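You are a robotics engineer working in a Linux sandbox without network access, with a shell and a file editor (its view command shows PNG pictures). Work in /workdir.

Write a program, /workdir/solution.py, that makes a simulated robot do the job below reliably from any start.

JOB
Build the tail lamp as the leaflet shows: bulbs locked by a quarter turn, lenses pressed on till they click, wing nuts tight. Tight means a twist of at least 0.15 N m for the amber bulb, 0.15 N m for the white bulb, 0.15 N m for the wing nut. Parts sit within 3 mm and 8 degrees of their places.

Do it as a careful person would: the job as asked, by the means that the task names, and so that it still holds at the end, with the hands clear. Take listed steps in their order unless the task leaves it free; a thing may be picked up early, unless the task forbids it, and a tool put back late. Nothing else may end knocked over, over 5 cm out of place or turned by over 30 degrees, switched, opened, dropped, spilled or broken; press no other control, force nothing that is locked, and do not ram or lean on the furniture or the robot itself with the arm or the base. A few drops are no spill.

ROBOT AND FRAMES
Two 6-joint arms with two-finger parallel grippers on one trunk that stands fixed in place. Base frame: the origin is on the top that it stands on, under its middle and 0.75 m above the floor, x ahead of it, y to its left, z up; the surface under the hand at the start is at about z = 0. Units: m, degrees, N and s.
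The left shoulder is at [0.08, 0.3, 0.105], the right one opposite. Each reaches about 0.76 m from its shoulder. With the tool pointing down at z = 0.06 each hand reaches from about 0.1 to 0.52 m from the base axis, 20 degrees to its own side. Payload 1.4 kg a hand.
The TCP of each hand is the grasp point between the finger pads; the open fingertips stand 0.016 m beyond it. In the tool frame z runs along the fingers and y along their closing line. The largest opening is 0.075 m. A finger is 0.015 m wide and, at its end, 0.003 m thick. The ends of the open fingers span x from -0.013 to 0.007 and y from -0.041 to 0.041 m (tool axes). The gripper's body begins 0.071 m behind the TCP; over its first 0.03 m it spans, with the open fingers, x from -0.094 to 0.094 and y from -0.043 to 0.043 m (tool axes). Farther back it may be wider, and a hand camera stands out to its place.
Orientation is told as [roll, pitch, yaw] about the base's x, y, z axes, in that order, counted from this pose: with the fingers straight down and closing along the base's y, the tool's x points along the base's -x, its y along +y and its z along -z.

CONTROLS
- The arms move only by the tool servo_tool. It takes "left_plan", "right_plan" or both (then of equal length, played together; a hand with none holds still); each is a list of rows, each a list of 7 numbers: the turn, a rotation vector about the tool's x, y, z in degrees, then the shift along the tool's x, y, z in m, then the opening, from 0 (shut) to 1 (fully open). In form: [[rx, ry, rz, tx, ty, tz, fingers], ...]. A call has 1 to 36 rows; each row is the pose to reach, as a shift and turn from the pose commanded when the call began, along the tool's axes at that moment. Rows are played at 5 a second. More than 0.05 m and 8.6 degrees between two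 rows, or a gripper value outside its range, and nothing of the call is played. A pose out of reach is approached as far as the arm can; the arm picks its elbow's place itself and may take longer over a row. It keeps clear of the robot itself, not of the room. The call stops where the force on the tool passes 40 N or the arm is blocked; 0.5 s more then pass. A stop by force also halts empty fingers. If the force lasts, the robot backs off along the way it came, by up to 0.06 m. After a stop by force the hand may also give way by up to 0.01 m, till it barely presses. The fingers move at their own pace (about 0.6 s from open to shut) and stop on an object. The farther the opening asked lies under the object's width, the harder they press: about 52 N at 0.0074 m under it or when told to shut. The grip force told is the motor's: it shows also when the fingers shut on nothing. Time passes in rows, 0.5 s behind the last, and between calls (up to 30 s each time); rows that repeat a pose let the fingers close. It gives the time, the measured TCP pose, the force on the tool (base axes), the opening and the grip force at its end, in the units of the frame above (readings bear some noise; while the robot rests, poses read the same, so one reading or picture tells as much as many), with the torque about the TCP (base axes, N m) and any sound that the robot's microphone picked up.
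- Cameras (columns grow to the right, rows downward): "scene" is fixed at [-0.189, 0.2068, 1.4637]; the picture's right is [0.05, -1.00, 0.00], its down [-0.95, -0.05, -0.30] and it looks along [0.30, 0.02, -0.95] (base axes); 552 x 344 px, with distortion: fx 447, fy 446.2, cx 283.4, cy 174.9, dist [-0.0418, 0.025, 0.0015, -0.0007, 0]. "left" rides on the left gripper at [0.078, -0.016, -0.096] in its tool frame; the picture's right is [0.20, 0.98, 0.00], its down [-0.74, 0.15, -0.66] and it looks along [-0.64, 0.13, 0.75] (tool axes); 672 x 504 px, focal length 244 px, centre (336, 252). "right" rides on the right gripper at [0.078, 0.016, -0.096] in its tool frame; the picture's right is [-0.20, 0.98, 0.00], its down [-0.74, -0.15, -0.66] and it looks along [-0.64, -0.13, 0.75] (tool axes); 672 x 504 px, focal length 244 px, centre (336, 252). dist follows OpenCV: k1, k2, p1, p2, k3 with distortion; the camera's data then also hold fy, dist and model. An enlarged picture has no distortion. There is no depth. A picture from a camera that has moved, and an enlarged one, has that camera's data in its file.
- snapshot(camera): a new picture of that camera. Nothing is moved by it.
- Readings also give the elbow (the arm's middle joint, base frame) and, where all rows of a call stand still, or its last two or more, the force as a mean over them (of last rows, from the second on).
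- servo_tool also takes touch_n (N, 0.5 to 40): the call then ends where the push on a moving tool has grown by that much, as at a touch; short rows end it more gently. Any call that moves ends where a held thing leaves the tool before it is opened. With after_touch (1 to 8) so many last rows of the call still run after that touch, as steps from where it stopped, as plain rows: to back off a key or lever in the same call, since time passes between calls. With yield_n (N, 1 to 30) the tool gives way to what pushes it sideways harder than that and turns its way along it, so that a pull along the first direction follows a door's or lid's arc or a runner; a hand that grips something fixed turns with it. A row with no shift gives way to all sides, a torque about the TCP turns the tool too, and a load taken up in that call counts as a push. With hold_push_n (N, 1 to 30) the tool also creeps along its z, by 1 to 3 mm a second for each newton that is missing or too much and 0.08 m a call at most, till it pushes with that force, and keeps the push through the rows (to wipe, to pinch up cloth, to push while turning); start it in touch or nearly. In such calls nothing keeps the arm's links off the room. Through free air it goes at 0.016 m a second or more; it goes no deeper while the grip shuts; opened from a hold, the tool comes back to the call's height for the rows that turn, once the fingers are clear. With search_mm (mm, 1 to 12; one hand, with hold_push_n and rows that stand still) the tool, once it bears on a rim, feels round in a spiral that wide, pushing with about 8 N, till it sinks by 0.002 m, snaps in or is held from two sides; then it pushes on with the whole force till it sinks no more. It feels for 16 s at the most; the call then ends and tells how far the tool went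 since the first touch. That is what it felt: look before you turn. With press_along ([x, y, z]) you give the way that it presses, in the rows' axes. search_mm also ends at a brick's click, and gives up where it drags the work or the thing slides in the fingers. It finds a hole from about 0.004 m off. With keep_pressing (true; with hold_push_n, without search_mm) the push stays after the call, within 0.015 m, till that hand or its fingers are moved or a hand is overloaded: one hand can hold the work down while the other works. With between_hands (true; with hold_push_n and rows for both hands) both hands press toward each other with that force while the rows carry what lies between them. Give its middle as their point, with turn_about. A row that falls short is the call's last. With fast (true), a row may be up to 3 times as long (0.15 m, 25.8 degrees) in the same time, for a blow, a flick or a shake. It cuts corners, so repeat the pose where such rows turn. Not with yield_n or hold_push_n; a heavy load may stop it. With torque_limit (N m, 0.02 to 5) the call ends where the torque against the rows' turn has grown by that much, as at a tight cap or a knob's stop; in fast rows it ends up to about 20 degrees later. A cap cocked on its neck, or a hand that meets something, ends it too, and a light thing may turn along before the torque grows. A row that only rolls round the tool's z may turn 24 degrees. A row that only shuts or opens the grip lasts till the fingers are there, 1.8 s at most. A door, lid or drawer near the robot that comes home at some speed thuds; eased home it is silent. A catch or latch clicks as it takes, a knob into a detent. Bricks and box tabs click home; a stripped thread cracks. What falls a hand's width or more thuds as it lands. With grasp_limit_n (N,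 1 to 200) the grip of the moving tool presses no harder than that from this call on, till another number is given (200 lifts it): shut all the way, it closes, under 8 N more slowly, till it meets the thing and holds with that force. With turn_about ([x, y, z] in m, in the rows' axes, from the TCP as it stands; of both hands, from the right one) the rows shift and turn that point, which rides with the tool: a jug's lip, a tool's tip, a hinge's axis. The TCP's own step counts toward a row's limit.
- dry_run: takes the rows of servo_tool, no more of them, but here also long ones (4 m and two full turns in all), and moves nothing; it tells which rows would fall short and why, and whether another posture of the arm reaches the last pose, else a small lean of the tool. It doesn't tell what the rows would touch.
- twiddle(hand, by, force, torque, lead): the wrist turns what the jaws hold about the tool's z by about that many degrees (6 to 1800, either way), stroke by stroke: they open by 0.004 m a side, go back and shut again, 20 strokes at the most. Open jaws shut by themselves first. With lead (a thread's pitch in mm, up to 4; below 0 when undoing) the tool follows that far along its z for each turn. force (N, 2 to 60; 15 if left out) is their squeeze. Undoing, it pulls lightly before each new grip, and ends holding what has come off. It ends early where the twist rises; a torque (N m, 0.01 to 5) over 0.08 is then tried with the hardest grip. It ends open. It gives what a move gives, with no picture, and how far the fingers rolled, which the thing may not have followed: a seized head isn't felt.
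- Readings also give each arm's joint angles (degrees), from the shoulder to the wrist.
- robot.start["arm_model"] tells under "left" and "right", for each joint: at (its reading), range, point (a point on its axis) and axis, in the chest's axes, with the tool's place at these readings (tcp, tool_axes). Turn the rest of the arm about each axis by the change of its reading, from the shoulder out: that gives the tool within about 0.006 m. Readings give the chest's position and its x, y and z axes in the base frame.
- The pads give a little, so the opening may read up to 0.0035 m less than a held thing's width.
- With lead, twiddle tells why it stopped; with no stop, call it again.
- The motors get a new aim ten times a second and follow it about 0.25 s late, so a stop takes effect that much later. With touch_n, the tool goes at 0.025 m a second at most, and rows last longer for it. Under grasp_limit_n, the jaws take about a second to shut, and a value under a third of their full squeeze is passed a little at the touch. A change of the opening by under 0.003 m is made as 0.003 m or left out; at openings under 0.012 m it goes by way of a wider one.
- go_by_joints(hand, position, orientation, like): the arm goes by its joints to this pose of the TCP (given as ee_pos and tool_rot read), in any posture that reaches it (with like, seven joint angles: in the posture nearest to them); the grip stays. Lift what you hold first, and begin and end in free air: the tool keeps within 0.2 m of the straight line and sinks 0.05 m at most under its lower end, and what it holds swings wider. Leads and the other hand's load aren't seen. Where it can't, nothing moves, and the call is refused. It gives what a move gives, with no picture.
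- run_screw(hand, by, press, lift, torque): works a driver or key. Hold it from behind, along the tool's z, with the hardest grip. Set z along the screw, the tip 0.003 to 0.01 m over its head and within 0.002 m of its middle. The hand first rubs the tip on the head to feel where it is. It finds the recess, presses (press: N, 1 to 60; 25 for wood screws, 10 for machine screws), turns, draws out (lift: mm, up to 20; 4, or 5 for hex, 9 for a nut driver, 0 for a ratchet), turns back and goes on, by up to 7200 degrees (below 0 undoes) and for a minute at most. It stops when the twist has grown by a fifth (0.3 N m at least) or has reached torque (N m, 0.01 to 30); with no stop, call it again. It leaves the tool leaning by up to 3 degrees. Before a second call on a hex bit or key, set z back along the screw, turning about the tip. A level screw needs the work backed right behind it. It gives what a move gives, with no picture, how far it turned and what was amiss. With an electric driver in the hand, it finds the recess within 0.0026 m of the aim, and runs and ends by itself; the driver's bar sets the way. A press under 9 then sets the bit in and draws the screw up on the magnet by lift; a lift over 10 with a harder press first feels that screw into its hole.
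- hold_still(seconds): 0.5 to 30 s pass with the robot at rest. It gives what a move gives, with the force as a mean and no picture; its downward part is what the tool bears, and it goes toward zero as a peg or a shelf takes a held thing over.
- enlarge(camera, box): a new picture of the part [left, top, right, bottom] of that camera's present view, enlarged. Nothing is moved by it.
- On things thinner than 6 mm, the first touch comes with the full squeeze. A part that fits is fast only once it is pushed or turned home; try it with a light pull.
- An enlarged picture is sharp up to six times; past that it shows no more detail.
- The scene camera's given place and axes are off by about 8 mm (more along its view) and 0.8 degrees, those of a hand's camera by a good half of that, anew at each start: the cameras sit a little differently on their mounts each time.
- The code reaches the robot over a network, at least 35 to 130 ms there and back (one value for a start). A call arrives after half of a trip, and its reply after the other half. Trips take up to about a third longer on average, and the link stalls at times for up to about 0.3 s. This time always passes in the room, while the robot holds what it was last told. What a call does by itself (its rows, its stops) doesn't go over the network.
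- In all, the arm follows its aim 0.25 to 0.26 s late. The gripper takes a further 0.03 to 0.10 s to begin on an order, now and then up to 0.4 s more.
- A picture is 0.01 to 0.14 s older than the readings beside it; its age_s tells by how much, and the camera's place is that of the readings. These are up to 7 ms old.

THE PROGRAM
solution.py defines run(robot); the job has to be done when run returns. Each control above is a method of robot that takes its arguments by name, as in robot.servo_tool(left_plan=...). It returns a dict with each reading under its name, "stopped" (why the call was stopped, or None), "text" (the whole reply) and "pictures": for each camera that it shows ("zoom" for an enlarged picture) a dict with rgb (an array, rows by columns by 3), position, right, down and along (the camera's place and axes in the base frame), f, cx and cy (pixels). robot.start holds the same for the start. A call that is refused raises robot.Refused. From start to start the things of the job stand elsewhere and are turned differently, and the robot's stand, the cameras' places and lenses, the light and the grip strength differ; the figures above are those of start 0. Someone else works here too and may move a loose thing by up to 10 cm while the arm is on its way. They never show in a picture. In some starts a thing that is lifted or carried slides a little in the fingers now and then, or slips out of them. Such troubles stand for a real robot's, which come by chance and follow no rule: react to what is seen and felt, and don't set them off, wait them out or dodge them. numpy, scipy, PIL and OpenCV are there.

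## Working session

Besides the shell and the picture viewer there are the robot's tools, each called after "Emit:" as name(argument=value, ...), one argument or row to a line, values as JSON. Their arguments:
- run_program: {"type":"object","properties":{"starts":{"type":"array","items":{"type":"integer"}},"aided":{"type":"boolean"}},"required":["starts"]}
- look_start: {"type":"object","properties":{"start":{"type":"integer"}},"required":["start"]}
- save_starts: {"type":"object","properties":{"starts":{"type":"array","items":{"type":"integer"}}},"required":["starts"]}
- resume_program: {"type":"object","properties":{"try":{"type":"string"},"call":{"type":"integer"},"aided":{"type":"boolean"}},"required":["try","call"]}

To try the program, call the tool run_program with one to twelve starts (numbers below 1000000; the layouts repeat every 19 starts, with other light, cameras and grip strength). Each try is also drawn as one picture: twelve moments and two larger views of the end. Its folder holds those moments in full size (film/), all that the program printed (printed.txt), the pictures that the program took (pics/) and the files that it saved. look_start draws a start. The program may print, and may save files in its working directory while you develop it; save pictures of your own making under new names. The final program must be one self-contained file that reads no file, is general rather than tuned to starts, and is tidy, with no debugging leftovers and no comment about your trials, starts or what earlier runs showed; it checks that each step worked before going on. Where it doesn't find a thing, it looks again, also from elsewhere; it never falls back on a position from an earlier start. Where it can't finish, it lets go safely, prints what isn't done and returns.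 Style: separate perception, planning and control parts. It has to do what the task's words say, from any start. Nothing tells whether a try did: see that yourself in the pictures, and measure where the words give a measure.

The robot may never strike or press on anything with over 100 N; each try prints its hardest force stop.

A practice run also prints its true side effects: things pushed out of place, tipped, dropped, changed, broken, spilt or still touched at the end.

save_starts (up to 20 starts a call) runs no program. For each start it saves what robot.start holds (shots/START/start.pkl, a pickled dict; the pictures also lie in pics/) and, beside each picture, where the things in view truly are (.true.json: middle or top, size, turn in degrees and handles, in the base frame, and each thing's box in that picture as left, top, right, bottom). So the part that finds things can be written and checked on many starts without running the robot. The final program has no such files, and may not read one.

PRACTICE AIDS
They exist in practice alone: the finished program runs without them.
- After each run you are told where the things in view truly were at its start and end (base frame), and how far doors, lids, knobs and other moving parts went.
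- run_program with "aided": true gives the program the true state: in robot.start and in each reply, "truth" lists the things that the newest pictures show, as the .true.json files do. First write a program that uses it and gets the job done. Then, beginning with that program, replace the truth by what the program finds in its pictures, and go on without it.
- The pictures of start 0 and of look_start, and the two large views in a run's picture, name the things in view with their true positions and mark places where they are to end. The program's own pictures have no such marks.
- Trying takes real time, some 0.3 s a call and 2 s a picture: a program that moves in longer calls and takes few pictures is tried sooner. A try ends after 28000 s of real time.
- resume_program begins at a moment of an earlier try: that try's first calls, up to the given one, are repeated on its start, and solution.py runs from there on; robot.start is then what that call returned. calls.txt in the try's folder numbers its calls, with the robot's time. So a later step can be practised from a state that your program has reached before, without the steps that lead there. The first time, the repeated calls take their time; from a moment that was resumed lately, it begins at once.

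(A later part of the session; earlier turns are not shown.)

```bash
cd /workdir && cat src/d_models.py
```

```text
# ======================================================================================
# Models of the gripper, the station and the parts
# ======================================================================================

FULL_OPENING = 0.075
FINGERTIP = 0.016
# Cuts through a finger, in mm: height over its tip, least and greatest x, inner and outer face from the pad.
FINGER_CUTS = MM * np.array([(0, -3.8, 3.7, 0.6, 2.0), (2, -6.5, 6.3, 0, 2.9), (20, -20, 6.5, 0, 6),
                             (44, -39, 7, 1, 13.5), (58, -65, 7, 1.5, 22), (71, -88, 8, 2, 30)])


def finger_solids(side):
    def cut(height, back, front, inner, outer):
        return [(x, side * y, FINGERTIP - height) for x in (back, front) for y in (inner, outer)]
    cuts = [cut(*row) for row in FINGER_CUTS]
    return [Solid(sum(cuts[:3], []), "finger")] + [Solid(a + b, "finger", False) for a, b in zip(cuts[2:], cuts[3:])]


FINGERS = {side: finger_solids(side) for side in (-1, 1)}
PALM = [Solid(slab(0.045, 0.056, -0.1, -0.064, -0.04), "finger", False)]


def gripper_scene(width):
    """The gripper's solids in the tool frame."""
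    return [(pose(EY * side * width / 2), solids) for side, solids in FINGERS.items()] + [(np.eye(4), PALM)]


def gripper_balls(width):
    """Balls that fill the gripper, in the tool frame; those far from the fingertips have room to spare."""
    rows = []
    for height in MM * np.array([1.5, 7, 14, 22, 31, 41, 52, 63]):
        back, front, _, outer = (np.interp(height, FINGER_CUTS[:, 0], FINGER_CUTS[:, k]) for k in range(1, 5))
        radius = outer / 2
        rows += [beads((back + radius, side * (width / 2 + radius), FINGERTIP - height),
                       (front - radius, side * (width / 2 + radius), FINGERTIP - height),
                       radius + height / 30, max(5 * MM, 1.6 * radius)) for side in (-1, 1)]
    rows += [beads((-0.078, y, -0.074), (-0.006, y, -0.074), 0.02, 0.025) for y in (-0.04, -0.014, 0.014, 0.04)]
    rows += [beads((-0.044, 0, -0.105), (-0.044, 0, -0.135), 0.038, 0.03),
             beads((0.0, 0, -0.12), (0.06, 0, -0.108), 0.018, 0.02),
             beads((0.086, -0.016, -0.105), (0.086, 0.016, -0.105), 0.024, 0.04)]
    return np.vstack(rows)


# The world is the housing's frame: origin on the table under its middle, y toward the amber end, z up.
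BOARD_TOP, FLOOR, WALL_TOP, SOCKET_TOP, STUD_TOP = 0.018, 0.032, 0.042, 0.044, 0.044
SOCKETS, STUDS = (0.062, 0.0, -0.062), (0.126, -0.126)
HOUSING = [
    Solid(slab(0.0473, 0.1494, 0, 0.0177), "wood"),
    Solid(slab(0.0194, 0.1415, BOARD_TOP, 0.0314), "dark"),
    Solid(slab(0.032, 0.0942, BOARD_TOP, FLOOR), "dark"),
    *(Solid(slab(0.0015, 0.094, FLOOR, 0.0417, x=x), "dark") for x in (-0.0305, 0.0305)),
    *(Solid(slab(0.032, 0.0015, FLOOR, 0.0417, y=y), "dark") for y in (-0.0925, 0.0925)),
    *(Solid(lathe([(0.0099, FLOOR), (0.0099, 0.0435)], y=y), "brass") for y in SOCKETS),
    *(Solid(lathe([(0.0028, FLOOR), (0.0028, STUD_TOP)], y=y, sides=12), "brass") for y in STUDS),
]
HOUSING_BLOCKS = [
    block(0.0474, 0.1494, -0.02, BOARD_TOP), block(0.0195, 0.1415, 0, FLOOR), block(0.032, 0.094, 0, FLOOR),
    *(block(0.0015, 0.094, 0, WALL_TOP, x=x) for x in (-0.0305, 0.0305)),
    *(block(0.032, 0.0015, 0, WALL_TOP, y=y) for y in (-0.0925, 0.0925)),
    *(post(0.01, 0, SOCKET_TOP, y=y) for y in SOCKETS), *(post(0.003, 0, STUD_TOP, y=y) for y in STUDS),
]
ROBOT_BLOCKS = [post(0.048, -0.02, 0.08), post(0.035, 0, 0.7, x=-0.01)]
FOOT_BLOCKS = [block(0.04, 0.102, -0.02, 0.012), post(0.04, 0, 0.07), post(0.062, 0.055, 0.15)]


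def tool_axes(yaw, lean=0.0):
    """Fingers down, turned by yaw, then leant about the closing line; a positive lean lowers the camera."""
    return rot(EZ * yaw) @ TOOL_DOWN @ rot(EY * -lean)


@dataclass
class Grasp:
    """The tool's pose in a part's frame, the width that it holds and the opening on the way there."""
    tool: np.ndarray
    width: float
    opening: float
    fitting: bool = True
    cost: float = 0.0


def pinch(at, depth, yaw, lean, width, opening, **more):
    """A grasp whose pads meet at a point, with the fingertips so far beyond it. Angles are in degrees."""
    axes = tool_axes(yaw * DEG, lean * DEG)
    return Grasp(pose(at - axes @ (-depth / 6, 0, FINGERTIP - depth), axes), width, opening, **more)


@dataclass(eq=False)
class Kind:
    """A kind of part. Its frame has the origin in the middle of its underside as it is fitted, z up."""
    name: str
    solids: list
    blocks: list
    balls: np.ndarray
    folds: int
    grasps: list
    squeeze: float
    rests: list = field(default_factory=lambda: [np.eye(4)])
    standing_solids: list = None

    def looks(self, T):
        return self.standing_solids if self.standing_solids and tilt_of(T) < 45 * DEG else self.solids

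    def twins(self, T):
        """The poses in which the part looks the same as in T; no folds means that it is round."""
        if not self.folds and tilt_of(T) > 30 * DEG:
            across = unit(np.cross(EZ, T[:3, 2]))
            return np.array([pose(T[:3, 3], np.c_[np.cross(y, T[:3, 2]), y, T[:3, 2]]) for y in (across, -across)])
        count = self.folds or 24
        return np.array([T @ flat(0, 0, 2 * np.pi * k / count) for k in range(count)])

    @staticmethod
    def settled(T):
        """How a part comes to rest that is let go on the table: from a small tilt it rights itself."""
        return flat(*T[:2, 3], yaw_of(T)) if tilt_of(T) < 30 * DEG else T

    @property
    def middle(self):
        return (self.balls[:, :3].min(0) + self.balls[:, :3].max(0)) / 2

    @property
    def reach(self):
        return (norm(self.balls[:, :3] - self.middle) + self.balls[:, 3]).max()


def seal_kind():
    bars = [(0.0022, 0.087, x, 0) for x in (-0.026, 0.026)] + [(0.025, 0.0022, 0, y) for y in (-0.088, 0.088)]
    bars += [(0.027, 0.0073, 0, y) for y in (-0.031, 0.031)]
    rim = [(-0.026, -0.088, 0.0015), (0.026, -0.088, 0.0015), (0.026, 0.088, 0.0015), (-0.026, 0.088, 0.0015)]
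    return Kind("seal", [Solid(slab(a, b, 0, 0.003, x, y), "rubber") for a, b, x, y in bars],
                [block(a, b, 0, 0.003, x, y) for a, b, x, y in bars],
                np.vstack([beads(a, b, 0.002, 0.015) for a, b in zip(rim, rim[1:] + rim[:1])]), 2,
                [pinch((0, y, 0.0015), 0.004, 0, lean, 0.014, 0.026)
                 for y in (-0.031, 0.031) for lean in (0, 10, 20, 30)], 30)


def reflector_kind():
    ring = lathe([(0.016, 0.007)], sides=10)
    return Kind("reflector", [Solid(lathe([(0.023, 0.0138), (0.023, 0.0141)], sides=32), "steel")],
                [post(0.023, 0, 0.014)], np.c_[ring, np.full(10, 0.007)], 0,
                [pinch((0, 0, 0.009), 0.005 - abs(lean) / 3e4, 0, lean, 0.046, 0.062, fitting=abs(lean) < 20)
                 for lean in (0, 15, -15, 30, 42)], 30)


def bulb_kind(colour):
    neck = MM * np.array([(7.3, 16), (8.3, 19.2), (10.5, 23.2)])
    globe = MM * np.array([(10.5, 23.2), (12.5, 28.2), (12.95, 33.2), (12.1, 38.2), (9.7, 42.2), (5.3, 45.2), (1, 46)])
    cap = MM * np.array([(6.6, 0.4), (7.4, 1.2), (7.4, 16)])
    return Kind(colour + " bulb",
                [Solid(lathe(cap), "steel"), Solid(lathe(neck), colour), Solid(lathe(globe), colour)],
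                [post(0.0075, 0, 0.02), post(0.013, 0.023, 0.044)],
                np.array([(0, 0, 0.033, 0.013), (0, 0, 0.018, 0.0075), (0, 0, 0.007, 0.007)]), 0,
                [pinch((0, 0, 0.033), 0.008, 0, lean, 0.026, 0.044, cost=float(-70 < lean < -15))
                 for lean in (0, 15, -15, 30, -30, 38, -38, 44, -44, 52, -52, 60, -60, 80, -80, 100, -100, 115, -115)],
                25, [pose((-0.0227, 0, 0.0073), rot(EY * 80 * DEG))])


def lens_kind(colour):
    cap = np.vstack([slab(0.0277, 0.0277, 0.047, 0.0492, corner=0.003), slab(0.026, 0.026, 0.0492, 0.051, corner=0.003)])
    walls = Solid(slab(0.0277, 0.0277, 0, 0.047, corner=0.003), "frosted" if colour == "white" else colour)
    corners = np.array(list(itertools.product((-0.021, 0, 0.021), (-0.021, 0, 0.021), (0.008, 0.026, 0.044))))
    return Kind(colour + " lens", [walls, Solid(cap, colour)], [block(0.028, 0.028, 0, 0.052, corner=0.003)],
                np.c_[corners, np.full(27, 0.008)], 4,
                [pinch((0, 0, 0.038), 0.012, 0, lean, 0.056, FULL_OPENING, fitting=abs(lean) < 20)
                 for lean in (0, 15, -15, 30, 45, 55)], 45)


def guard_kind():
    bends = [(0.1035, 0.002), (0.098, 0.0076), (0.098, 0.055), (0.0922, 0.061)]
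    line = bends + [(-y, z) for y, z in bends[::-1]]
    wires = [((x, *a), (x, *b)) for x in (-0.014, 0.014) for a, b in zip(line, line[1:])]
    wires += [((-0.014, y, 0.061), (0.014, y, 0.061)) for y in (-0.031, 0.031)]
    soles = [beads((-0.015, y, 0.0025), (0.015, y, 0.0025), 0.0025, 0.01) for y in (-0.136, -0.118, 0.118, 0.136)]
    grasps = [pinch((0, 0, 0.061), 0.0045, 0, lean, 0.066, FULL_OPENING) for lean in (0, 12)]
    grasps += [pinch((0, y, 0.061), 0.009, 90, lean, 0.032, 0.056, fitting=False, cost=abs(y) * 20)
               for y in (0, -0.045, 0.045, -0.075, 0.075) for lean in (0, 20, 40)]
    return Kind("guard", [Solid(slab(0.018, 0.02, 0, 0.003, y=y, corner=0.002), "yellow") for y in (-0.118, 0.118)]
                + [Solid(rod(a, b, 0.002), "yellow") for a, b in wires],
                [block(0.018, 0.02, 0, 0.003, y=y) for y in (-0.118, 0.118)] + [beam(a, b, 0.002) for a, b in wires],
                np.vstack(soles + [beads(a, b, 0.002, 0.016) for a, b in wires]), 2, grasps, 45)


def nut_kind():
    wing = MM * np.array([(6, 1.7), (11, 4), (15.9, 10.9), (15.8, 15.7), (13, 17.6), (9.2, 16.6), (5, 9.8)])

    def wings(corners, faces):
        return [Solid([(side * x, y, z) for x, z in corners for y in faces], "steel") for side in (-1, 1)]

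    lying = wings(wing, (0.0013, 0.0015)) + [Solid(lathe([(0.0065, 0), (0.0065, 0.0102)]), "steel")]
    standing = wings(wing[3:], (-0.0015, 0.0015)) + [Solid(lathe([(0.0065, 0.0099), (0.0065, 0.0102)]), "steel")]
    grasps = [pinch((0, 0, 0.007), 0.004, 0, lean, 0.013, 0.026) for lean in (0, 15, -15, 28, -28)]
    grasps += [pinch((0, 0, 0.013), 0.0025, 90, lean, 0.032, 0.046, fitting=False)
               for lean in (54, -54, 60, -60, 75, -75, 90, -90, 110, -110)]
    return Kind("wing nut", lying, [post(0.0065, 0, 0.01), block(0.016, 0.0015, 0.004, 0.0176)],
                np.array([(0, 0, 0.0055, 0.0055), (0.012, 0, 0.013, 0.004), (-0.012, 0, 0.013, 0.004)]), 2, grasps, 40,
                [pose((0, 0.009, 0.0065), rot(EX * 90 * DEG)), np.eye(4), pose(EZ * 0.0025, rot(EX * 22 * DEG))],
                standing)


SEAL, REFLECTOR, GUARD, NUT = seal_kind(), reflector_kind(), guard_kind(), nut_kind()
AMBER_BULB, WHITE_BULB = bulb_kind("amber"), bulb_kind("white")
AMBER_LENS, RED_LENS, WHITE_LENS = lens_kind("amber"), lens_kind("red"), lens_kind("white")


@dataclass(eq=False)
class Thing:
    """Something on the bench. Parts have a kind; the rest only has to be kept clear of."""
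    pose: np.ndarray
    kind: Kind = None
    blocks: list = ()
    solids: list = ()
    fitted: bool = False

    @property
    def middle(self):
        return apply(self.pose, self.kind.middle)


@dataclass
class Load:
    """A part in the fingers and its pose in the tool's frame."""
    part: Thing
    grasp: Grasp
    pose: np.ndarray
    width: float


class Bench:
    """What is known to stand on the table."""

    def __init__(self):
        self.housing = Thing(np.eye(4), blocks=HOUSING_BLOCKS, solids=HOUSING)
        self.things = [self.housing]

    def loose(self, kind):
        return [thing for thing in self.things if thing.kind is kind and not thing.fitted]

    def scene(self, *without):
        return [(thing.pose, thing.kind.looks(thing.pose) if thing.kind else thing.solids)
                for thing in self.things if thing not in without]

    def blocks(self, *without):
        return [piece.placed(thing.pose) for thing in self.things if thing not in without
                for piece in (thing.kind or thing).blocks]
```

```bash
cd /workdir && cat src/e_outline.py src/f_calibration.py src/g_eyes.py
```

```text
# ======================================================================================
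# Perception: fitting the outlines of solids to pictures
# ======================================================================================

def shade(rgb):
    """Colour measures whose differences hardly depend on exposure or colour cast."""
    log = np.log(np.asarray(rgb, np.float32) + 12)
    return np.stack([2 * (log[..., 0] - log[..., 1]), log[..., 2] - log[..., 1], 0.35 * log[..., 1]], -1)


SHADES = shade(list(COLOURS.values()))


class View:
    """A picture, the pose of its camera (x right, y down, z along) and the gripper's solids in it."""

    def __init__(self, picture, camera, gripper=()):
        self.rgb = np.asarray(picture["rgb"], np.float32)
        self.focal = picture["f"]
        self.centre = np.array([picture["cx"], picture["cy"]], float) - 0.5
        self.size = np.array(self.rgb.shape[1::-1])
        self.shades = shade(self.rgb)
        self.pose = camera
        self.gripper = gripper

    def project(self, points):
        """Pixels and depths of points."""
        local = (points - self.pose[:3, 3]) @ self.pose[:3, :3]
        return local[..., :2] / np.maximum(local[..., 2:], 0.005) * self.focal + self.centre, local[..., 2]

    def rays(self, pixels):
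        """Directions of pixels, scaled to a depth of one."""
        slope = (np.asarray(pixels, float) - self.centre) / self.focal
        return slope @ self.pose[:3, :2].T + self.pose[:3, 2]

    def on_level(self, pixels, height=0.0):
        rays = self.rays(pixels)
        return self.pose[:3, 3] + rays * ((height - self.pose[2, 3]) / np.minimum(rays[..., 2:], -1e-3))

    def contains(self, pixels, margin=0):
        return ((pixels >= margin) & (pixels <= self.size - 1 - margin)).all(-1)

    def near_things(self):
        return [(self.pose @ T, solids) for T, solids in self.gripper]

    def cast(self, pixels, scene):
        """Depth, material and place in the scene's list of what each pixel shows first."""
        rays, origin = self.rays(pixels), self.pose[:3, 3]
        down = rays[:, 2] < -0.05
        depth = np.where(down, -origin[2] / np.minimum(rays[:, 2], -0.05), 10.0)
        material = np.where(down, MATERIAL["table"], MATERIAL["unknown"])
        owner = np.full(len(rays), -1)
        square = (rays * rays).sum(1)
        for index, (T, solids) in enumerate(scene):
            start, local = (origin - T[:3, 3]) @ T[:3, :3], rays @ T[:3, :3]
            for solid in solids:
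                to = solid.centre - start
                near = np.flatnonzero(to @ to - (local @ to) ** 2 / square < solid.radius ** 2)
                if len(near):
                    found = solid.depth_along(start, local[near])
                    first = found < depth[near] + (owner[near] < 0) * 0.02
                    hit = near[first]
                    depth[hit], material[hit], owner[hit] = found[first], solid.material, index
        return depth, material, owner

    def cover(self, scene, grow=0):
        """The pixels that the scene's solids cover."""
        mask = np.zeros(self.rgb.shape[:2], np.uint8)
        for T, solids in scene:
            for solid in solids:
                pixels, depth = self.project(apply(T, solid.points))
                if depth.max() > 0.01:
                    hull = cv2.convexHull(np.clip(pixels, -2e4, 2e4).astype(np.float32))
                    cv2.fillConvexPoly(mask, np.round(hull).astype(np.int32), 1)
        if grow:
            mask = cv2.dilate(mask, cv2.getStructuringElement(cv2.MORPH_ELLIPSE, (2 * grow + 1,) * 2))
        return mask > 0

    def sample(self, image, pixels):
        at = pixels.astype(np.float32)
        return cv2.remap(image, at[..., 0], at[..., 1], cv2.INTER_LINEAR, borderMode=cv2.BORDER_REPLICATE)


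class Outline:
    """Points on the visible outline of a body, with the change of colour expected across each."""

    MARGIN = 1.5

    def __init__(self, view, T, solids, scene, spacing):
        self.view = view
        pieces = [self.round_solid(view, T, solid, index, spacing) for index, solid in enumerate(solids)
                  if solid.traced]
        table = np.vstack([np.zeros((0, 13))] + pieces)
        table = table[view.contains(table[:, 3:5], 4)]
        everything = [(T, solids)] + list(scene) + view.near_things()
        across = self.MARGIN * table[:, 5:7]
        depth, material, owner = view.cast(np.vstack([table[:, 3:5] - across, table[:, 3:5] + across]), everything)
        count = len(table)
        inside, outside = material[:count], material[count:]
        contrast = SHADES[outside] - SHADES[inside]
        keep = ((owner[:count] == 0) & (inside == table[:, 8]) & (depth[:count] > table[:, 7] - 0.012)
                & (depth[count:] > table[:, 7] - 0.004) & (outside != MATERIAL["unknown"]) & (norm(contrast) > 0.15))
        table, contrast = table[keep], contrast[keep]
        self.points, self.pixels, self.normals, self.depths = table[:, :3], table[:, 3:5], table[:, 5:7], table[:, 7]
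        self.solid, self.corners, self.share = table[:, 9].astype(int), table[:, 10:12].astype(int), table[:, 12]
        self.change = (contrast / norm(contrast)[:, None] ** 2).astype(np.float32)

    @staticmethod
    def round_solid(view, T, solid, index, spacing):
        points = apply(T, solid.points)
        pixels, depth = view.project(points)
        if depth.min() < 0.01 or (pixels.max(0) < 0).any() or (pixels.min(0) > view.size).any():
            return np.zeros((0, 13))
        start = cv2.convexHull(pixels.astype(np.float32), returnPoints=False)[:, 0]
        end = np.roll(start, -1)
        edge = pixels[end] - pixels[start]
        length = np.maximum(norm(edge), 1e-6)
        run = np.r_[0, np.cumsum(length)]
        along = np.arange(spacing / 2, run[-1], spacing)
        on = np.searchsorted(run, along) - 1
        a, b, share = start[on], end[on], (along - run[on]) / length[on]
        at = pixels[a] + share[:, None] * edge[on]
        share = share * depth[a] / (share * depth[a] + (1 - share) * depth[b])
        return np.c_[points[a] + share[:, None] * (points[b] - points[a]), at,
                     edge[on][:, ::-1] * (1, -1) / length[on, None], depth[a] + share * (depth[b] - depth[a]),
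                     np.tile((solid.material, index), (len(on), 1)), a, b, share]

    def pull(self):
        """Pixels that each point moves outward per metre that it is shifted along x, y and z."""
        view = self.view
        inward = -(self.normals * (self.pixels - view.centre)).sum(1) / view.focal
        return np.c_[self.normals, inward] @ view.pose[:3, :3].T * (view.focal / self.depths)[:, None]

    def jacobian(self, pivot):
        pull = self.pull()
        return np.c_[np.cross(self.points - pivot, pull), pull]

    def profiles(self, reach):
        """Across each point: how well the colour changes as expected, and how sharp an edge there is."""
        width = 2 * reach + 1
        steps = np.arange(-reach - 2, reach + 3)
        pixels = self.pixels[:, None] + steps[None, :, None] * self.normals[:, None]
        level = np.einsum("nsc,nc->ns", self.view.sample(self.view.shades, pixels), self.change)
        match = (level[:, 3:3 + width] - level[:, 1:1 + width] + level[:, 4:] - level[:, :width]) / 2
        rgb = self.view.sample(self.view.rgb, pixels)
        return np.clip(match, 0, 1), norm(rgb[:, 3:3 + width] - rgb[:, 1:1 + width])

    def edges(self, reach):
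        """How far outside each point the picture has its edge, and how far that edge can be trusted."""
        match, sharp = self.profiles(reach)
        steps, rows = np.arange(-reach, reach + 1), np.arange(len(match))
        best = np.clip((match * np.sqrt(sharp) * np.exp(-0.5 * (steps / reach) ** 2)).argmax(1), 2, 2 * reach - 2)
        best += np.stack([sharp[rows, best + k] for k in (-1, 0, 1)], 1).argmax(1) - 1
        before, peak, after = (sharp[rows, best + k] for k in (-1, 0, 1))
        between = np.clip(0.5 * (before - after) / np.minimum(before - 2 * peak + after, -1e-3), -1, 1)
        found = match[rows, best]
        return steps[best] + between, np.clip(2.5 * found, 0, 1) * (found > 0.15)


@dataclass
class Fit:
    """A fitted pose, the step that led to it and what the pictures tell about that step."""
    pose: np.ndarray
    step: np.ndarray
    information: np.ndarray = field(default_factory=lambda: np.zeros((6, 6)))
    count: int = 0
    score: float = 0.0


def coarse_shift(match, jacobian, reach, spread, random):
    """The parameters that lay the outline on most matching edges, by a narrowing random search."""
    mean, covariance = np.zeros(jacobian.shape[1]), np.eye(jacobian.shape[1]) * spread ** 2
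    rows = np.arange(len(match))
    for draws, blur in ((1200, 4), (300, 3), (300, 2), (300, 1.5), (300, 1), (300, 1)):
        soft = cv2.GaussianBlur(match, (0, 0), sigmaX=blur * reach / 30 + 0.3, sigmaY=1e-3)
        soft = np.pad(soft, ((0, 0), (1, 1)))
        trials = random.multivariate_normal(mean, covariance, draws)
        trials[0] = mean
        at = np.clip(np.round(trials @ jacobian.T).astype(int) + reach + 1, 0, 2 * reach + 2)
        best = trials[np.argsort(-soft[rows, at].sum(1))[:25]]
        mean, covariance = best.mean(0), np.atleast_2d(np.cov(best.T)) * 1.5 + np.eye(len(mean)) * spread ** 2 * 1e-4
    return best[0]


def freedom(turn, shift, axes=np.eye(3)):
    """The steps (6 x n) that a fit may take: how far it may turn about and shift along the given axes."""
    sizes = np.r_[np.broadcast_to(turn, 3), np.broadcast_to(shift, 3)]
    return (np.kron(np.eye(2), axes) * sizes)[:, sizes > 0]


def fit_outline(views, T, solids, scene, steps, pivot=None, reaches=None):
    """Moves a body from the pose T, within the given steps about the pivot, till its outline fits the views."""
    pivot = T[:3, 3] if pivot is None else pivot
    random = np.random.default_rng(0)
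    x = np.zeros(steps.shape[1])

    def moved():
        return nudged(pose(pivot), steps @ x) @ pose(-pivot) @ T

    def trace(spacing):
        return [outline for outline in (Outline(view, moved(), solids, scene, spacing) for view in views)
                if len(outline.points)]

    if reaches is None:
        doubt = np.hstack([1] + [norm(outline.jacobian(pivot) @ steps) for outline in trace(12)])
        widest = min(2.5 * np.percentile(doubt, 80), 80)
        reaches = [int(widest / 2 ** k) for k in range(4) if widest / 2 ** k >= 9] + [6, 4, 4]
    for reach in reaches:
        outlines = trace(7 if reach > 8 else 4)
        if sum(len(outline.points) for outline in outlines) < 8:
            return Fit(moved(), steps @ x)
        full = np.vstack([outline.jacobian(pivot + (steps @ x)[3:]) for outline in outlines])
        J = full @ steps
        if reach > 8:
            match = np.vstack([outline.profiles(reach)[0] for outline in outlines])
            x += coarse_shift(match, J, reach, reach / reaches[0], random)
            continue
        offset, trust = np.hstack([outline.edges(reach) for outline in outlines])
        change = np.zeros(len(x))
        for scale in (2.5, 1.5, 1.0, 1.0):
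            weight = trust / (1 + ((offset - J @ change) / scale) ** 2) ** 2
            change = np.linalg.solve((J.T * weight) @ J + np.eye(len(x)), (J.T * weight) @ offset - x)
        x += change
    good = (trust > 0.3) & (np.abs(offset - J @ change) < 1.5)
    return Fit(moved(), steps @ x, (full.T * weight) @ full, len(good), good.mean())


# ======================================================================================
# Perception: where the arms, their cameras and the housing truly are
# ======================================================================================

def weight_torques(q):
    """Rough torques of the arm's own weight on its joints."""
    T, points, axes = chain(q)
    masses = [(points[1:3].mean(0), 1.3, 2), (points[2:4].mean(0), 0.9, 3), (points[4], 0.85, 4),
              (apply(T, (-0.04, 0, -0.09)), 0.7, 6)]
    return sum((np.cross(at - points, -9.81 * mass * EZ) * axes).sum(1) * (np.arange(6) < carried_by)
               for at, mass, carried_by in masses)


class Calibration:
    """Estimates the errors of both arms and the robot's place in the housing's frame.

    An arm has 20 unknowns: joint offsets, sag per N m, the tilt of its foot and a step of its camera mount.
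    The last three unknowns are the x, y and yaw of the robot's base.
    """

    OFFSET, SAG, TILT, CAMERA = slice(0, 6), slice(6, 12), slice(12, 14), slice(14, 20)
    USUAL = np.r_[np.zeros(6), np.array([0, 0.03, 0.01, 0.42, 0.4, 0]) * DEG, 0, -0.9 * DEG, np.zeros(6)]
    SPREAD = np.r_[np.array([1.5, 1.2, 1.2, 1.8, 2.2, 3.0]) * DEG, np.array([0.01, 0.04, 0.05, 0.15, 0.2, 0.01]) * DEG,
                   0.3 * DEG, 0.6 * DEG, [0.4 * DEG] * 3, [4.5 * MM] * 3]
    PLAY = np.array([0.35, 0.05, 0.03, 0.05, 0.12, 0.11])
    SCATTER = np.r_[[0.15 * DEG] * 3, [0.7 * MM] * 3]

    def __init__(self, feet):
        self.feet = feet
        self.prior = np.r_[self.USUAL, self.USUAL, np.zeros(3)]
        self.spread = np.r_[self.SPREAD, self.SPREAD, 0.03, 0.03, 4 * DEG]
        self.x = self.prior.copy()
        self.covariance = np.diag(self.spread ** 2)
        self.sightings, self.fingertips = [], {}

    @staticmethod
    def span(side):
        return slice(20 * SIDES.index(side), 20 * SIDES.index(side) + 20)

    def of(self, side, part):
        return self.x[self.span(side)][part]

    @property
    def base(self):
        return flat(*self.x[40:])

    def start_from(self, base):
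        self.sightings = []
        self.prior[40:] = *base[:2, 3], yaw_of(base)
        self.x = self.prior.copy()
        self.solve()

    def foot(self, side):
        return self.base @ pose(self.feet[side], rot(np.r_[self.of(side, self.TILT), 0]))

    def mount(self, side):
        return nudged(MOUNT[side], self.of(side, self.CAMERA))

    def joint_error(self, side, q):
        return self.of(side, self.OFFSET) + self.of(side, self.SAG) * weight_torques(q)

    def true_joints(self, side, reading, aim):
        return reading + self.joint_error(side, reading) - self.PLAY * np.clip(aim - reading, -1.2 * DEG, 1.2 * DEG)

    def camera(self, side, reading, aim):
        """The camera's pose and its steps per unknown."""
        q, foot, mount = self.true_joints(side, reading, aim), self.foot(side), self.mount(side)
        tool = foot @ chain(q)[0]
        camera = tool @ mount
        joints = np.kron(np.eye(2), foot[:3, :3]) @ jacobian(q, mount[:3, 3])
        level = self.base[:3, :2].T
        tilts = np.c_[level, np.cross(level, camera[:3, 3] - foot[:3, 3])].T
        J = np.zeros((6, len(self.x)))
        J[:, self.span(side)] = np.c_[joints, joints * weight_torques(reading), tilts, np.kron(np.eye(2), tool[:3, :3])]
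        J[3, 40] = J[4, 41] = 1
        J[:, 42] = np.r_[EZ, np.cross(EZ, camera[:3, 3] - self.base[:3, 3])]
        return camera, J

    def doubt(self, side, reading, aim):
        """The steps by which the camera may be off."""
        J = self.camera(side, reading, aim)[1]
        return np.linalg.cholesky(J @ self.covariance @ J.T + np.diag(2 * self.SCATTER) ** 2)

    def add_sighting(self, side, reading, aim, camera, information):
        """Takes in a camera pose that was measured against the housing."""
        covariance = np.linalg.inv(information + np.eye(6)) + np.diag(self.SCATTER ** 2)
        self.sightings.append((side, reading, aim, camera, np.linalg.inv(covariance)))
        self.solve()

    def add_fingertips(self, side, mount, information):
        """Takes in a camera mount that was measured against the fingers."""
        floor = np.diag(np.r_[[0.3 * DEG] * 3, [0.3 * MM] * 3] ** 2)
        self.fingertips[side] = mount, np.linalg.inv(np.linalg.inv(information + np.eye(6)) + floor)
        self.solve()

    def residuals(self):
        for side, reading, aim, seen, weight in self.sightings:
            camera, J = self.camera(side, reading, aim)
            yield difference(seen, camera), J, weight
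        for side, (mount, weight) in self.fingertips.items():
            J = np.zeros((6, len(self.x)))
            J[:, self.span(side)][:, self.CAMERA] = np.eye(6)
            yield difference(mount, self.mount(side)), J, weight

    def solve(self):
        for robust in (False, True, True) if len(self.sightings) < 20 else (True,):
            A, b = np.diag(self.spread ** -2.0), (self.prior - self.x) / self.spread ** 2
            for error, J, weight in self.residuals():
                weight = weight / (1 + robust * error @ weight @ error / 25)
                A += J.T @ weight @ J
                b += J.T @ weight @ error
            self.covariance = np.linalg.inv(A)
            self.x += self.covariance @ b


# ======================================================================================
# Perception: measuring with the hand cameras
# ======================================================================================

class Eyes:
    """Takes pictures and measures the housing and the parts in them."""

    SIZE, FOCAL = np.array([672, 504]), 244.0
    GOOD = 0.45

    def __init__(self, robot, bench, calibration):
        self.robot, self.bench, self.calibration = robot, bench, calibration

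    def view(self, arm, around=None, reach=0.06):
        """A picture; with a point to look at, an enlarged one of what lies within reach of it."""
        mount = self.calibration.mount(arm.side)
        camera = arm.tool @ mount
        local = None if around is None else apply(inv(camera), around)
        if local is None or local[2] < reach:
            picture = self.robot.snapshot(camera=arm.side)["pictures"][arm.side]
        else:
            half = np.clip(reach / local[2] * self.FOCAL * 4 / 3, 57, self.SIZE[0] / 2) * np.array([1, 0.75])
            centre = np.clip(local[:2] / local[2] * self.FOCAL + self.SIZE / 2, half, self.SIZE - half)
            box = np.round(np.r_[centre - half, centre + half]).astype(int).tolist()
            picture = self.robot.enlarge(camera=arm.side, box=box)["pictures"]["zoom"]
        return View(picture, camera, [(inv(mount) @ T, solids) for T, solids in gripper_scene(arm.width)])

    def scene(self, arm, *without):
        if arm.load:
            arm.load.part.pose = arm.tool @ arm.load.pose
        return self.bench.scene(*without)

    def measure_fingertips(self, arm):
        """Finds the camera's mount from the outline of the open fingers."""
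        view = self.view(arm, apply(arm.tool, EZ * 0.004), 0.045)
        view.gripper = []
        tool = arm.tool
        fingers = [Solid(apply(T, solid.points), "finger", solid.traced)
                   for T, solids in gripper_scene(arm.width) for solid in solids]
        fit = fit_outline([view], tool, fingers, self.scene(arm), freedom(0.3 * DEG, 4 * MM), view.pose[:3, 3])
        if fit.score > self.GOOD:
            turn = np.kron(np.eye(2), tool[:3, :3])
            self.calibration.add_fingertips(arm.side, inv(fit.pose) @ view.pose, turn.T @ fit.information @ turn)
        return fit

    def anchor(self, arm, view):
        """Measures the camera against the housing; the calibration learns from it and the rest is corrected."""
        calibration, housing = self.calibration, self.bench.housing
        steps = 1.3 * calibration.doubt(arm.side, arm.reading, arm.aim)
        fit = fit_outline([view], housing.pose, HOUSING, self.scene(arm, housing), steps, view.pose[:3, 3])
        if fit.score > self.GOOD and fit.count * fit.score > 50:
            view.pose = inv(fit.pose) @ view.pose
            calibration.add_sighting(arm.side, arm.reading, arm.aim, view.pose, fit.information)
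            arm.correction = view.pose @ inv(calibration.camera(arm.side, arm.reading, arm.aim)[0])
            return fit
        return None

    def fit_part(self, arm, view, part, T, steps):
        return fit_outline([view], T, part.kind.looks(T), self.scene(arm, part), steps, apply(T, part.kind.middle))

    def measure(self, arm, part, shift, turn, height=0.0):
        """Measures a part at rest, near where it is thought to be. Tells whether it is there."""
        view = self.view(arm, part.middle, max(0.04, 1.1 * part.kind.reach + 3 * shift))
        spins = part.kind.folds or tilt_of(part.pose) > 30 * DEG
        fit = self.fit_part(arm, view, part, part.pose, freedom((0, 0, turn * bool(spins)), (shift, shift, height)))
        if fit.score > self.GOOD:
            part.pose = fit.pose
        return fit

    def measure_load(self, arm, view, shift=2.5 * MM, turn=3 * DEG):
        """Measures how the part sits in the fingers, which hold it in their middle."""
        load, tool = arm.load, arm.tool
        square = 0.4 * DEG if load.part.kind not in (AMBER_BULB, WHITE_BULB, REFLECTOR) else turn / 2
        steps = freedom((square, turn, square), (shift, 0.3 * MM, shift), tool[:3, :3])
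        fit = self.fit_part(arm, view, load.part, tool @ load.pose, steps)
        if fit.score > self.GOOD:
            load.pose = inv(tool) @ fit.pose
        return fit
```

```bash
cd /workdir && cat src/k_paths.py src/l_routes.py
```

```text
# ======================================================================================
# Planning: keeping clear
# ======================================================================================

def perch(swing, radius, height, lean=0.0, roll=0.0):
    """Joint angles for the wrist standing over a place in the arm's own plane."""
    q = solve_chain(pose((radius, 0, height), tool_axes(0, lean)))
    q[0], q[5] = swing, roll
    return q


def arm_blocks(arm):
    T, points, _ = chain(arm.joints)
    points, tool = apply(arm.foot, points), arm.foot @ T
    return [beam(a, b, 0.05) for a, b in zip(points[1:4], points[2:5])] + [
        Block(tool @ pose((-0.005, 0, -0.09)), (0.11, 0.07, 0.11), 0.03)]


class Space:
    """The room that one arm has, with its present opening and load, among a list of blocks."""

    TRAVEL_GAP = 0.014

    def __init__(self, arm, blocks, width, load=None):
        self.arm, self.foot, self.blocks = arm, arm.foot, blocks
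        self.balls = gripper_balls(width) if load is None else np.vstack([gripper_balls(width), load])
        self.offset = arm.calibration.of(arm.side, Calibration.OFFSET)
        self.centres = np.array([piece.pose[:3, 3] for piece in blocks])
        self.extents = np.array([np.abs(piece.pose[:3, :3]) @ piece.half for piece in blocks])

    def room(self, q):
        """How far the joints are from their ends and the elbow from being straight."""
        return np.minimum(joint_room(q - self.offset), np.nan_to_num(q[..., 2] - 22 * DEG, nan=-1))

    def gaps(self, q, enough=0.04):
        """The least distance to anything for each row of joint angles, up to what is enough."""
        T, points, axes = chain(q)
        hand = self.balls[:, :3] @ T[:, :3, :3].transpose(0, 2, 1) + T[:, None, :3, 3]
        shares = np.array([0, 0.25, 0.5, 0.75, 1.0])[:, None]
        links = np.concatenate([points[:, 2:3] + shares * (points[:, 3:4] - points[:, 2:3]), points[:, 4:5],
                                points[:, 4:5] + 0.045 * axes[:, 4:5]], 1)
        centres = apply(self.foot, np.concatenate([hand, links], 1))
        radii = np.r_[self.balls[:, 3], [0.045] * 7]
        upper = (points[:, 2] - points[:, 1])[:, None]
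        along = np.clip(((hand - points[:, 1:2]) * upper).sum(-1) / UPPER_ARM[2] ** 2, 0, 1)
        own = norm(hand - points[:, 1:2] - along[..., None] * upper) - self.balls[:, 3] - 0.042
        gap = np.minimum(np.minimum((centres[..., 2] - radii).min(1), own.min(1)), enough)
        low, high = (centres - radii[:, None]).min(1), (centres + radii[:, None]).max(1)
        for piece, centre, extent in zip(self.blocks, self.centres, self.extents):
            near = np.flatnonzero(np.maximum(low - centre - extent, centre - extent - high).max(1) < gap)
            if len(near):
                gap[near] = np.minimum(gap[near], (piece.distance(centres[near]) - radii).min(1))
        return gap

    def passable(self, a, b, ends):
        """Whether the straight joint move is free; near an end of the journey less room is asked."""
        count = int(np.abs((b - a) * (0.55, 0.5, 0.4, 0.3, 0.22, 0.15)).sum() / 0.012) + 2
        q = np.linspace(a, b, count)
        asked = np.full(count, self.TRAVEL_GAP)
        for end, gap in ends:
            asked = np.minimum(asked, gap - 1.5 * MM + 0.03 * np.abs(q - end).max(1))
        return (self.gaps(q, self.TRAVEL_GAP + MM) >= asked).all()

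    def path(self, start, goal):
        """Joint angles to pass on a free way, by a lazy search over perches; None if there is none."""
        ends = list(zip((start, goal), self.gaps(np.array([start, goal]))))
        if self.passable(start, goal, ends):
            return [goal]
        random = np.random.default_rng(1)
        nodes = [solve_chain(shifted(chain(q)[0], EZ * rise)) for q in (start, goal) for rise in (0.02, 0.05, 0.08)]
        for _ in range(90):
            between = start + (goal - start) * np.clip(random.uniform(-0.3, 1.3), 0, 1)
            lean = max(0, random.uniform(-0.6, 0.9))
            nodes.append(perch(between[0] + random.normal(0, 0.15), random.uniform(0.15, 0.4) + 0.1 * lean,
                               random.uniform(0.13, 0.18) + 0.14 * lean, lean, between[5] * random.choice([1, 1, 0])))
        nodes = np.array(nodes)
        nodes = nodes[self.room(nodes) > 2 * DEG]
        nodes = np.vstack([start, goal, nodes[self.gaps(nodes) > self.TRAVEL_GAP]])
        cost = norm((nodes[:, None] - nodes) * (1, 1, 1, 0.6, 0.5, 0.4)) + 0.1
        queue, came_from, checks = [(0.0, 0.0, 0, 0)], {}, 0
        while queue and checks < 500:
            _, spent, node, before = heapq.heappop(queue)
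            if node in came_from:
                continue
            checks += 1
            if node and not self.passable(nodes[before], nodes[node], ends):
                continue
            came_from[node] = before
            if node == 1:
                way = [1]
                while came_from[way[-1]]:
                    way.append(came_from[way[-1]])
                return list(nodes[way[::-1]])
            for other in range(1, len(nodes)):
                if other not in came_from:
                    total = spent + cost[node, other]
                    heapq.heappush(queue, (total + 1.5 * cost[other, 1], total, other, node))
        return None


# ======================================================================================
# Planning: grasps, and stops on the way where one grasp will not do
# ======================================================================================

@dataclass
class Hop:
    """One carry: an arm takes the part with a grasp and puts it down at a pose."""
    arm: object
    grasp: Grasp
    source: np.ndarray
    target: np.ndarray
    final: bool


class Planner:
    HOVER = 0.035
    HOP_COST = 6.0

    def __init__(self, bench, calibration, arms):
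        self.bench, self.calibration, self.arms = bench, calibration, arms

    def other(self, arm):
        return self.arms[SIDES[1 - SIDES.index(arm.side)]]

    def blocks(self, *without):
        return (self.bench.blocks(*without) + [piece.placed(self.calibration.base) for piece in ROBOT_BLOCKS]
                + [piece.placed(self.calibration.foot(side)) for side in SIDES for piece in FOOT_BLOCKS])

    def space(self, arm, *without, alone=False):
        """The room of an arm as it is now; alone leaves out the other arm."""
        load = arm.load
        balls = load and np.c_[apply(load.pose, load.part.kind.balls[:, :3]), load.part.kind.balls[:, 3]]
        blocks = self.blocks(load and load.part, *without) + ([] if alone else arm_blocks(self.other(arm)))
        return Space(arm, blocks, max(arm.width, arm.opening), balls)

    def posture_costs(self, space, tools, rise=HOVER, least=0.5 * MM):
        """What speaks against standing at each tool pose and coming down to it; infinite where it cannot be."""
        raised = tools + pose(EZ * rise) - np.eye(4)
        low, high = space.arm.joints_for(tools), space.arm.joints_for(raised)
        room = np.minimum(space.room(low), space.room(high))
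        costs = np.full(len(tools), np.inf)
        able = np.flatnonzero((room > 2.5 * DEG) & (tools[:, 2, 2] < -0.5))
        gap = np.full(len(tools), -1.0)
        if len(able):
            gap[able] = space.gaps(low[able], 0.006)
            able = able[gap[able] > least]
        if len(able):
            able = able[space.gaps((low[able] + high[able]) / 2, 0.006) > least]
            costs[able] = (0.8 * np.arccos(np.minimum(-tools[able, 2, 2], 1)) + np.exp(-room[able] / (6 * DEG))
                           + np.exp(-gap[able] / 0.002) + 0.1 * low[able, 5] ** 2)
        return costs

    def grasp_costs(self, arm, part, placings, putting):
        """Cost and best twin pose, for each placing of a part and each of its grasps."""
        kind, blocks = part.kind, self.blocks(part)
        twins = [kind.twins(T) for T in placings]
        ends = np.cumsum([len(some) for some in twins])
        everyone = np.vstack(twins)
        costs = np.empty((len(everyone), len(kind.grasps)))
        for index, grasp in enumerate(kind.grasps):
            opening = min(grasp.opening, grasp.width + 0.008) if putting else grasp.opening
            costs[:, index] = self.posture_costs(Space(arm, blocks, opening), everyone @ grasp.tool) + grasp.cost / 2
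        split = np.split(costs, ends[:-1])
        return np.array([some.min(0) for some in split]), [t[some.argmin(0)] for t, some in zip(twins, split)]

    def free_spots(self, part, count):
        """Places on the table, between the arms and well clear of all else."""
        base = self.calibration.base
        spots = apply(base, [(x, y, 0.01) for x in np.arange(0.12, 0.46, 0.02) for y in np.arange(-0.5, 0.51, 0.02)])
        clear = np.min([piece.distance(spots) for piece in self.blocks(part)], 0) - min(part.kind.reach, 0.05)
        ranges = np.array([norm(spots - self.calibration.foot(side)[:3, 3]) for side in SIDES])
        merit = (np.minimum(clear, 0.05) - 0.15 * np.abs(ranges - 0.33).max(0) - 0.05 * norm(spots)
                 - 10 * (clear < 0.018))
        chosen = []
        while len(chosen) < count and merit.max() > -5:
            chosen.append(spots[merit.argmax()])
            merit[norm(spots - chosen[-1]) < 0.065] = -10
        return chosen

    def stops(self, part, count):
        """Poses in which the part can be put down on the way."""
        kind, blocks, found = part.kind, self.blocks(part), []
        for spot in self.free_spots(part, count):
            for rest in kind.rests:
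                period = 2 * np.pi if tilt_of(rest) > 30 * DEG else 2 * np.pi / (kind.folds or 24)
                found += [flat(*spot[:2], yaw) @ rest for yaw in np.arange(0, period - 1e-6, 30 * DEG)]
        balls = np.array([apply(T, kind.balls[:, :3]) for T in found]).reshape(len(found), -1, 3)
        clear = np.min([(piece.distance(balls) - kind.balls[:, 3]).min(1) for piece in blocks], 0)
        return [T for T, gap in zip(found, clear) if gap > 0.012]

    def route(self, part, goal, avoid=()):
        """The first hop of the cheapest way of a part to its goal; without a goal, to any free place."""
        kind, arms = part.kind, list(self.arms.values())

        def table(placings, putting):
            costs, poses = zip(*(self.grasp_costs(arm, part, placings, putting) for arm in arms))
            return np.stack(costs, 1), poses

        def hop(costs, poses, placing, final):
            side, index = np.unravel_index(costs.argmin(), costs.shape)
            return Hop(arms[side], kind.grasps[index], sources[side][0][index], poses[side][placing][index], final)

        (take,), sources = table([part.pose], False)
        for failed in avoid:
            take[arms.index(failed.arm), [grasp is failed.grasp for grasp in kind.grasps]] += 1.5
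        if not np.isfinite(take).any():
            raise Trouble(f"no hand can take the {kind.name} where it lies")
        if goal is not None:
            (fit,), goals = table([goal], True)
            fit[:, [not grasp.fitting for grasp in kind.grasps]] = np.inf
            if np.isfinite(take + fit).any():
                return hop(take + fit, goals, 0, True)
        for count in (5, 14, 40):
            stops = self.stops(part, count)
            if not stops:
                continue
            put, poses = table(stops, False)
            get = table([kind.settled(T) for T in stops], False)[0] if len(kind.rests) > 1 else put
            onward = np.zeros(len(stops)) if goal is None else (get + fit).min((1, 2))
            onward = np.minimum(onward, self.HOP_COST + (get + (put + onward[:, None, None]).min(0)).min((1, 2)))
            total = take + put + onward[:, None, None]
            if np.isfinite(total).any():
                best = total.min((1, 2)).argmin()
                return hop(total[best], poses, best, False)
        raise Trouble(f"no way was found to bring the {kind.name} to its place")

    def outlooks(self, arm, point, distances=(0.08, 0.11, 0.15, 0.2), leans=(0, -0.25, 0.3, 0.6), like=None):
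        """Joint angles from which the arm's camera sees a point beyond its fingertips, best first."""
        axes = [(tool_axes(yaw, lean), lean) for yaw in np.arange(24) * 15 * DEG for lean in leans]
        tools = np.array([pose(point - distance * R[:, 2], R) for distance in distances for R, _ in axes])
        costs = np.array([1.5 * max(lean, 0) + 4 * distance for distance in distances for _, lean in axes])
        space, q = self.space(arm, alone=True), arm.joints_for(tools)
        able = np.flatnonzero(space.room(q) > 4 * DEG)
        if len(able):
            able = able[space.gaps(q[able]) > Space.TRAVEL_GAP]
        roll = q[able, 5] - (0 if like is None else like[5])
        return q[able[np.argsort(costs[able] + 0.3 * np.abs(roll))]]

    def parking(self, arm):
        """Joint angles with the hand drawn in and turned away from the other arm."""
        outward = 1 if arm.side == "left" else -1
        q = np.array([perch(outward * swing * DEG, radius, 0.16) for swing in (60, 80, 40, 100, 120, 20)
                      for radius in (0.17, 0.14)])
        return q[self.space(arm, alone=True).gaps(q, 0.04).argmax()]
```

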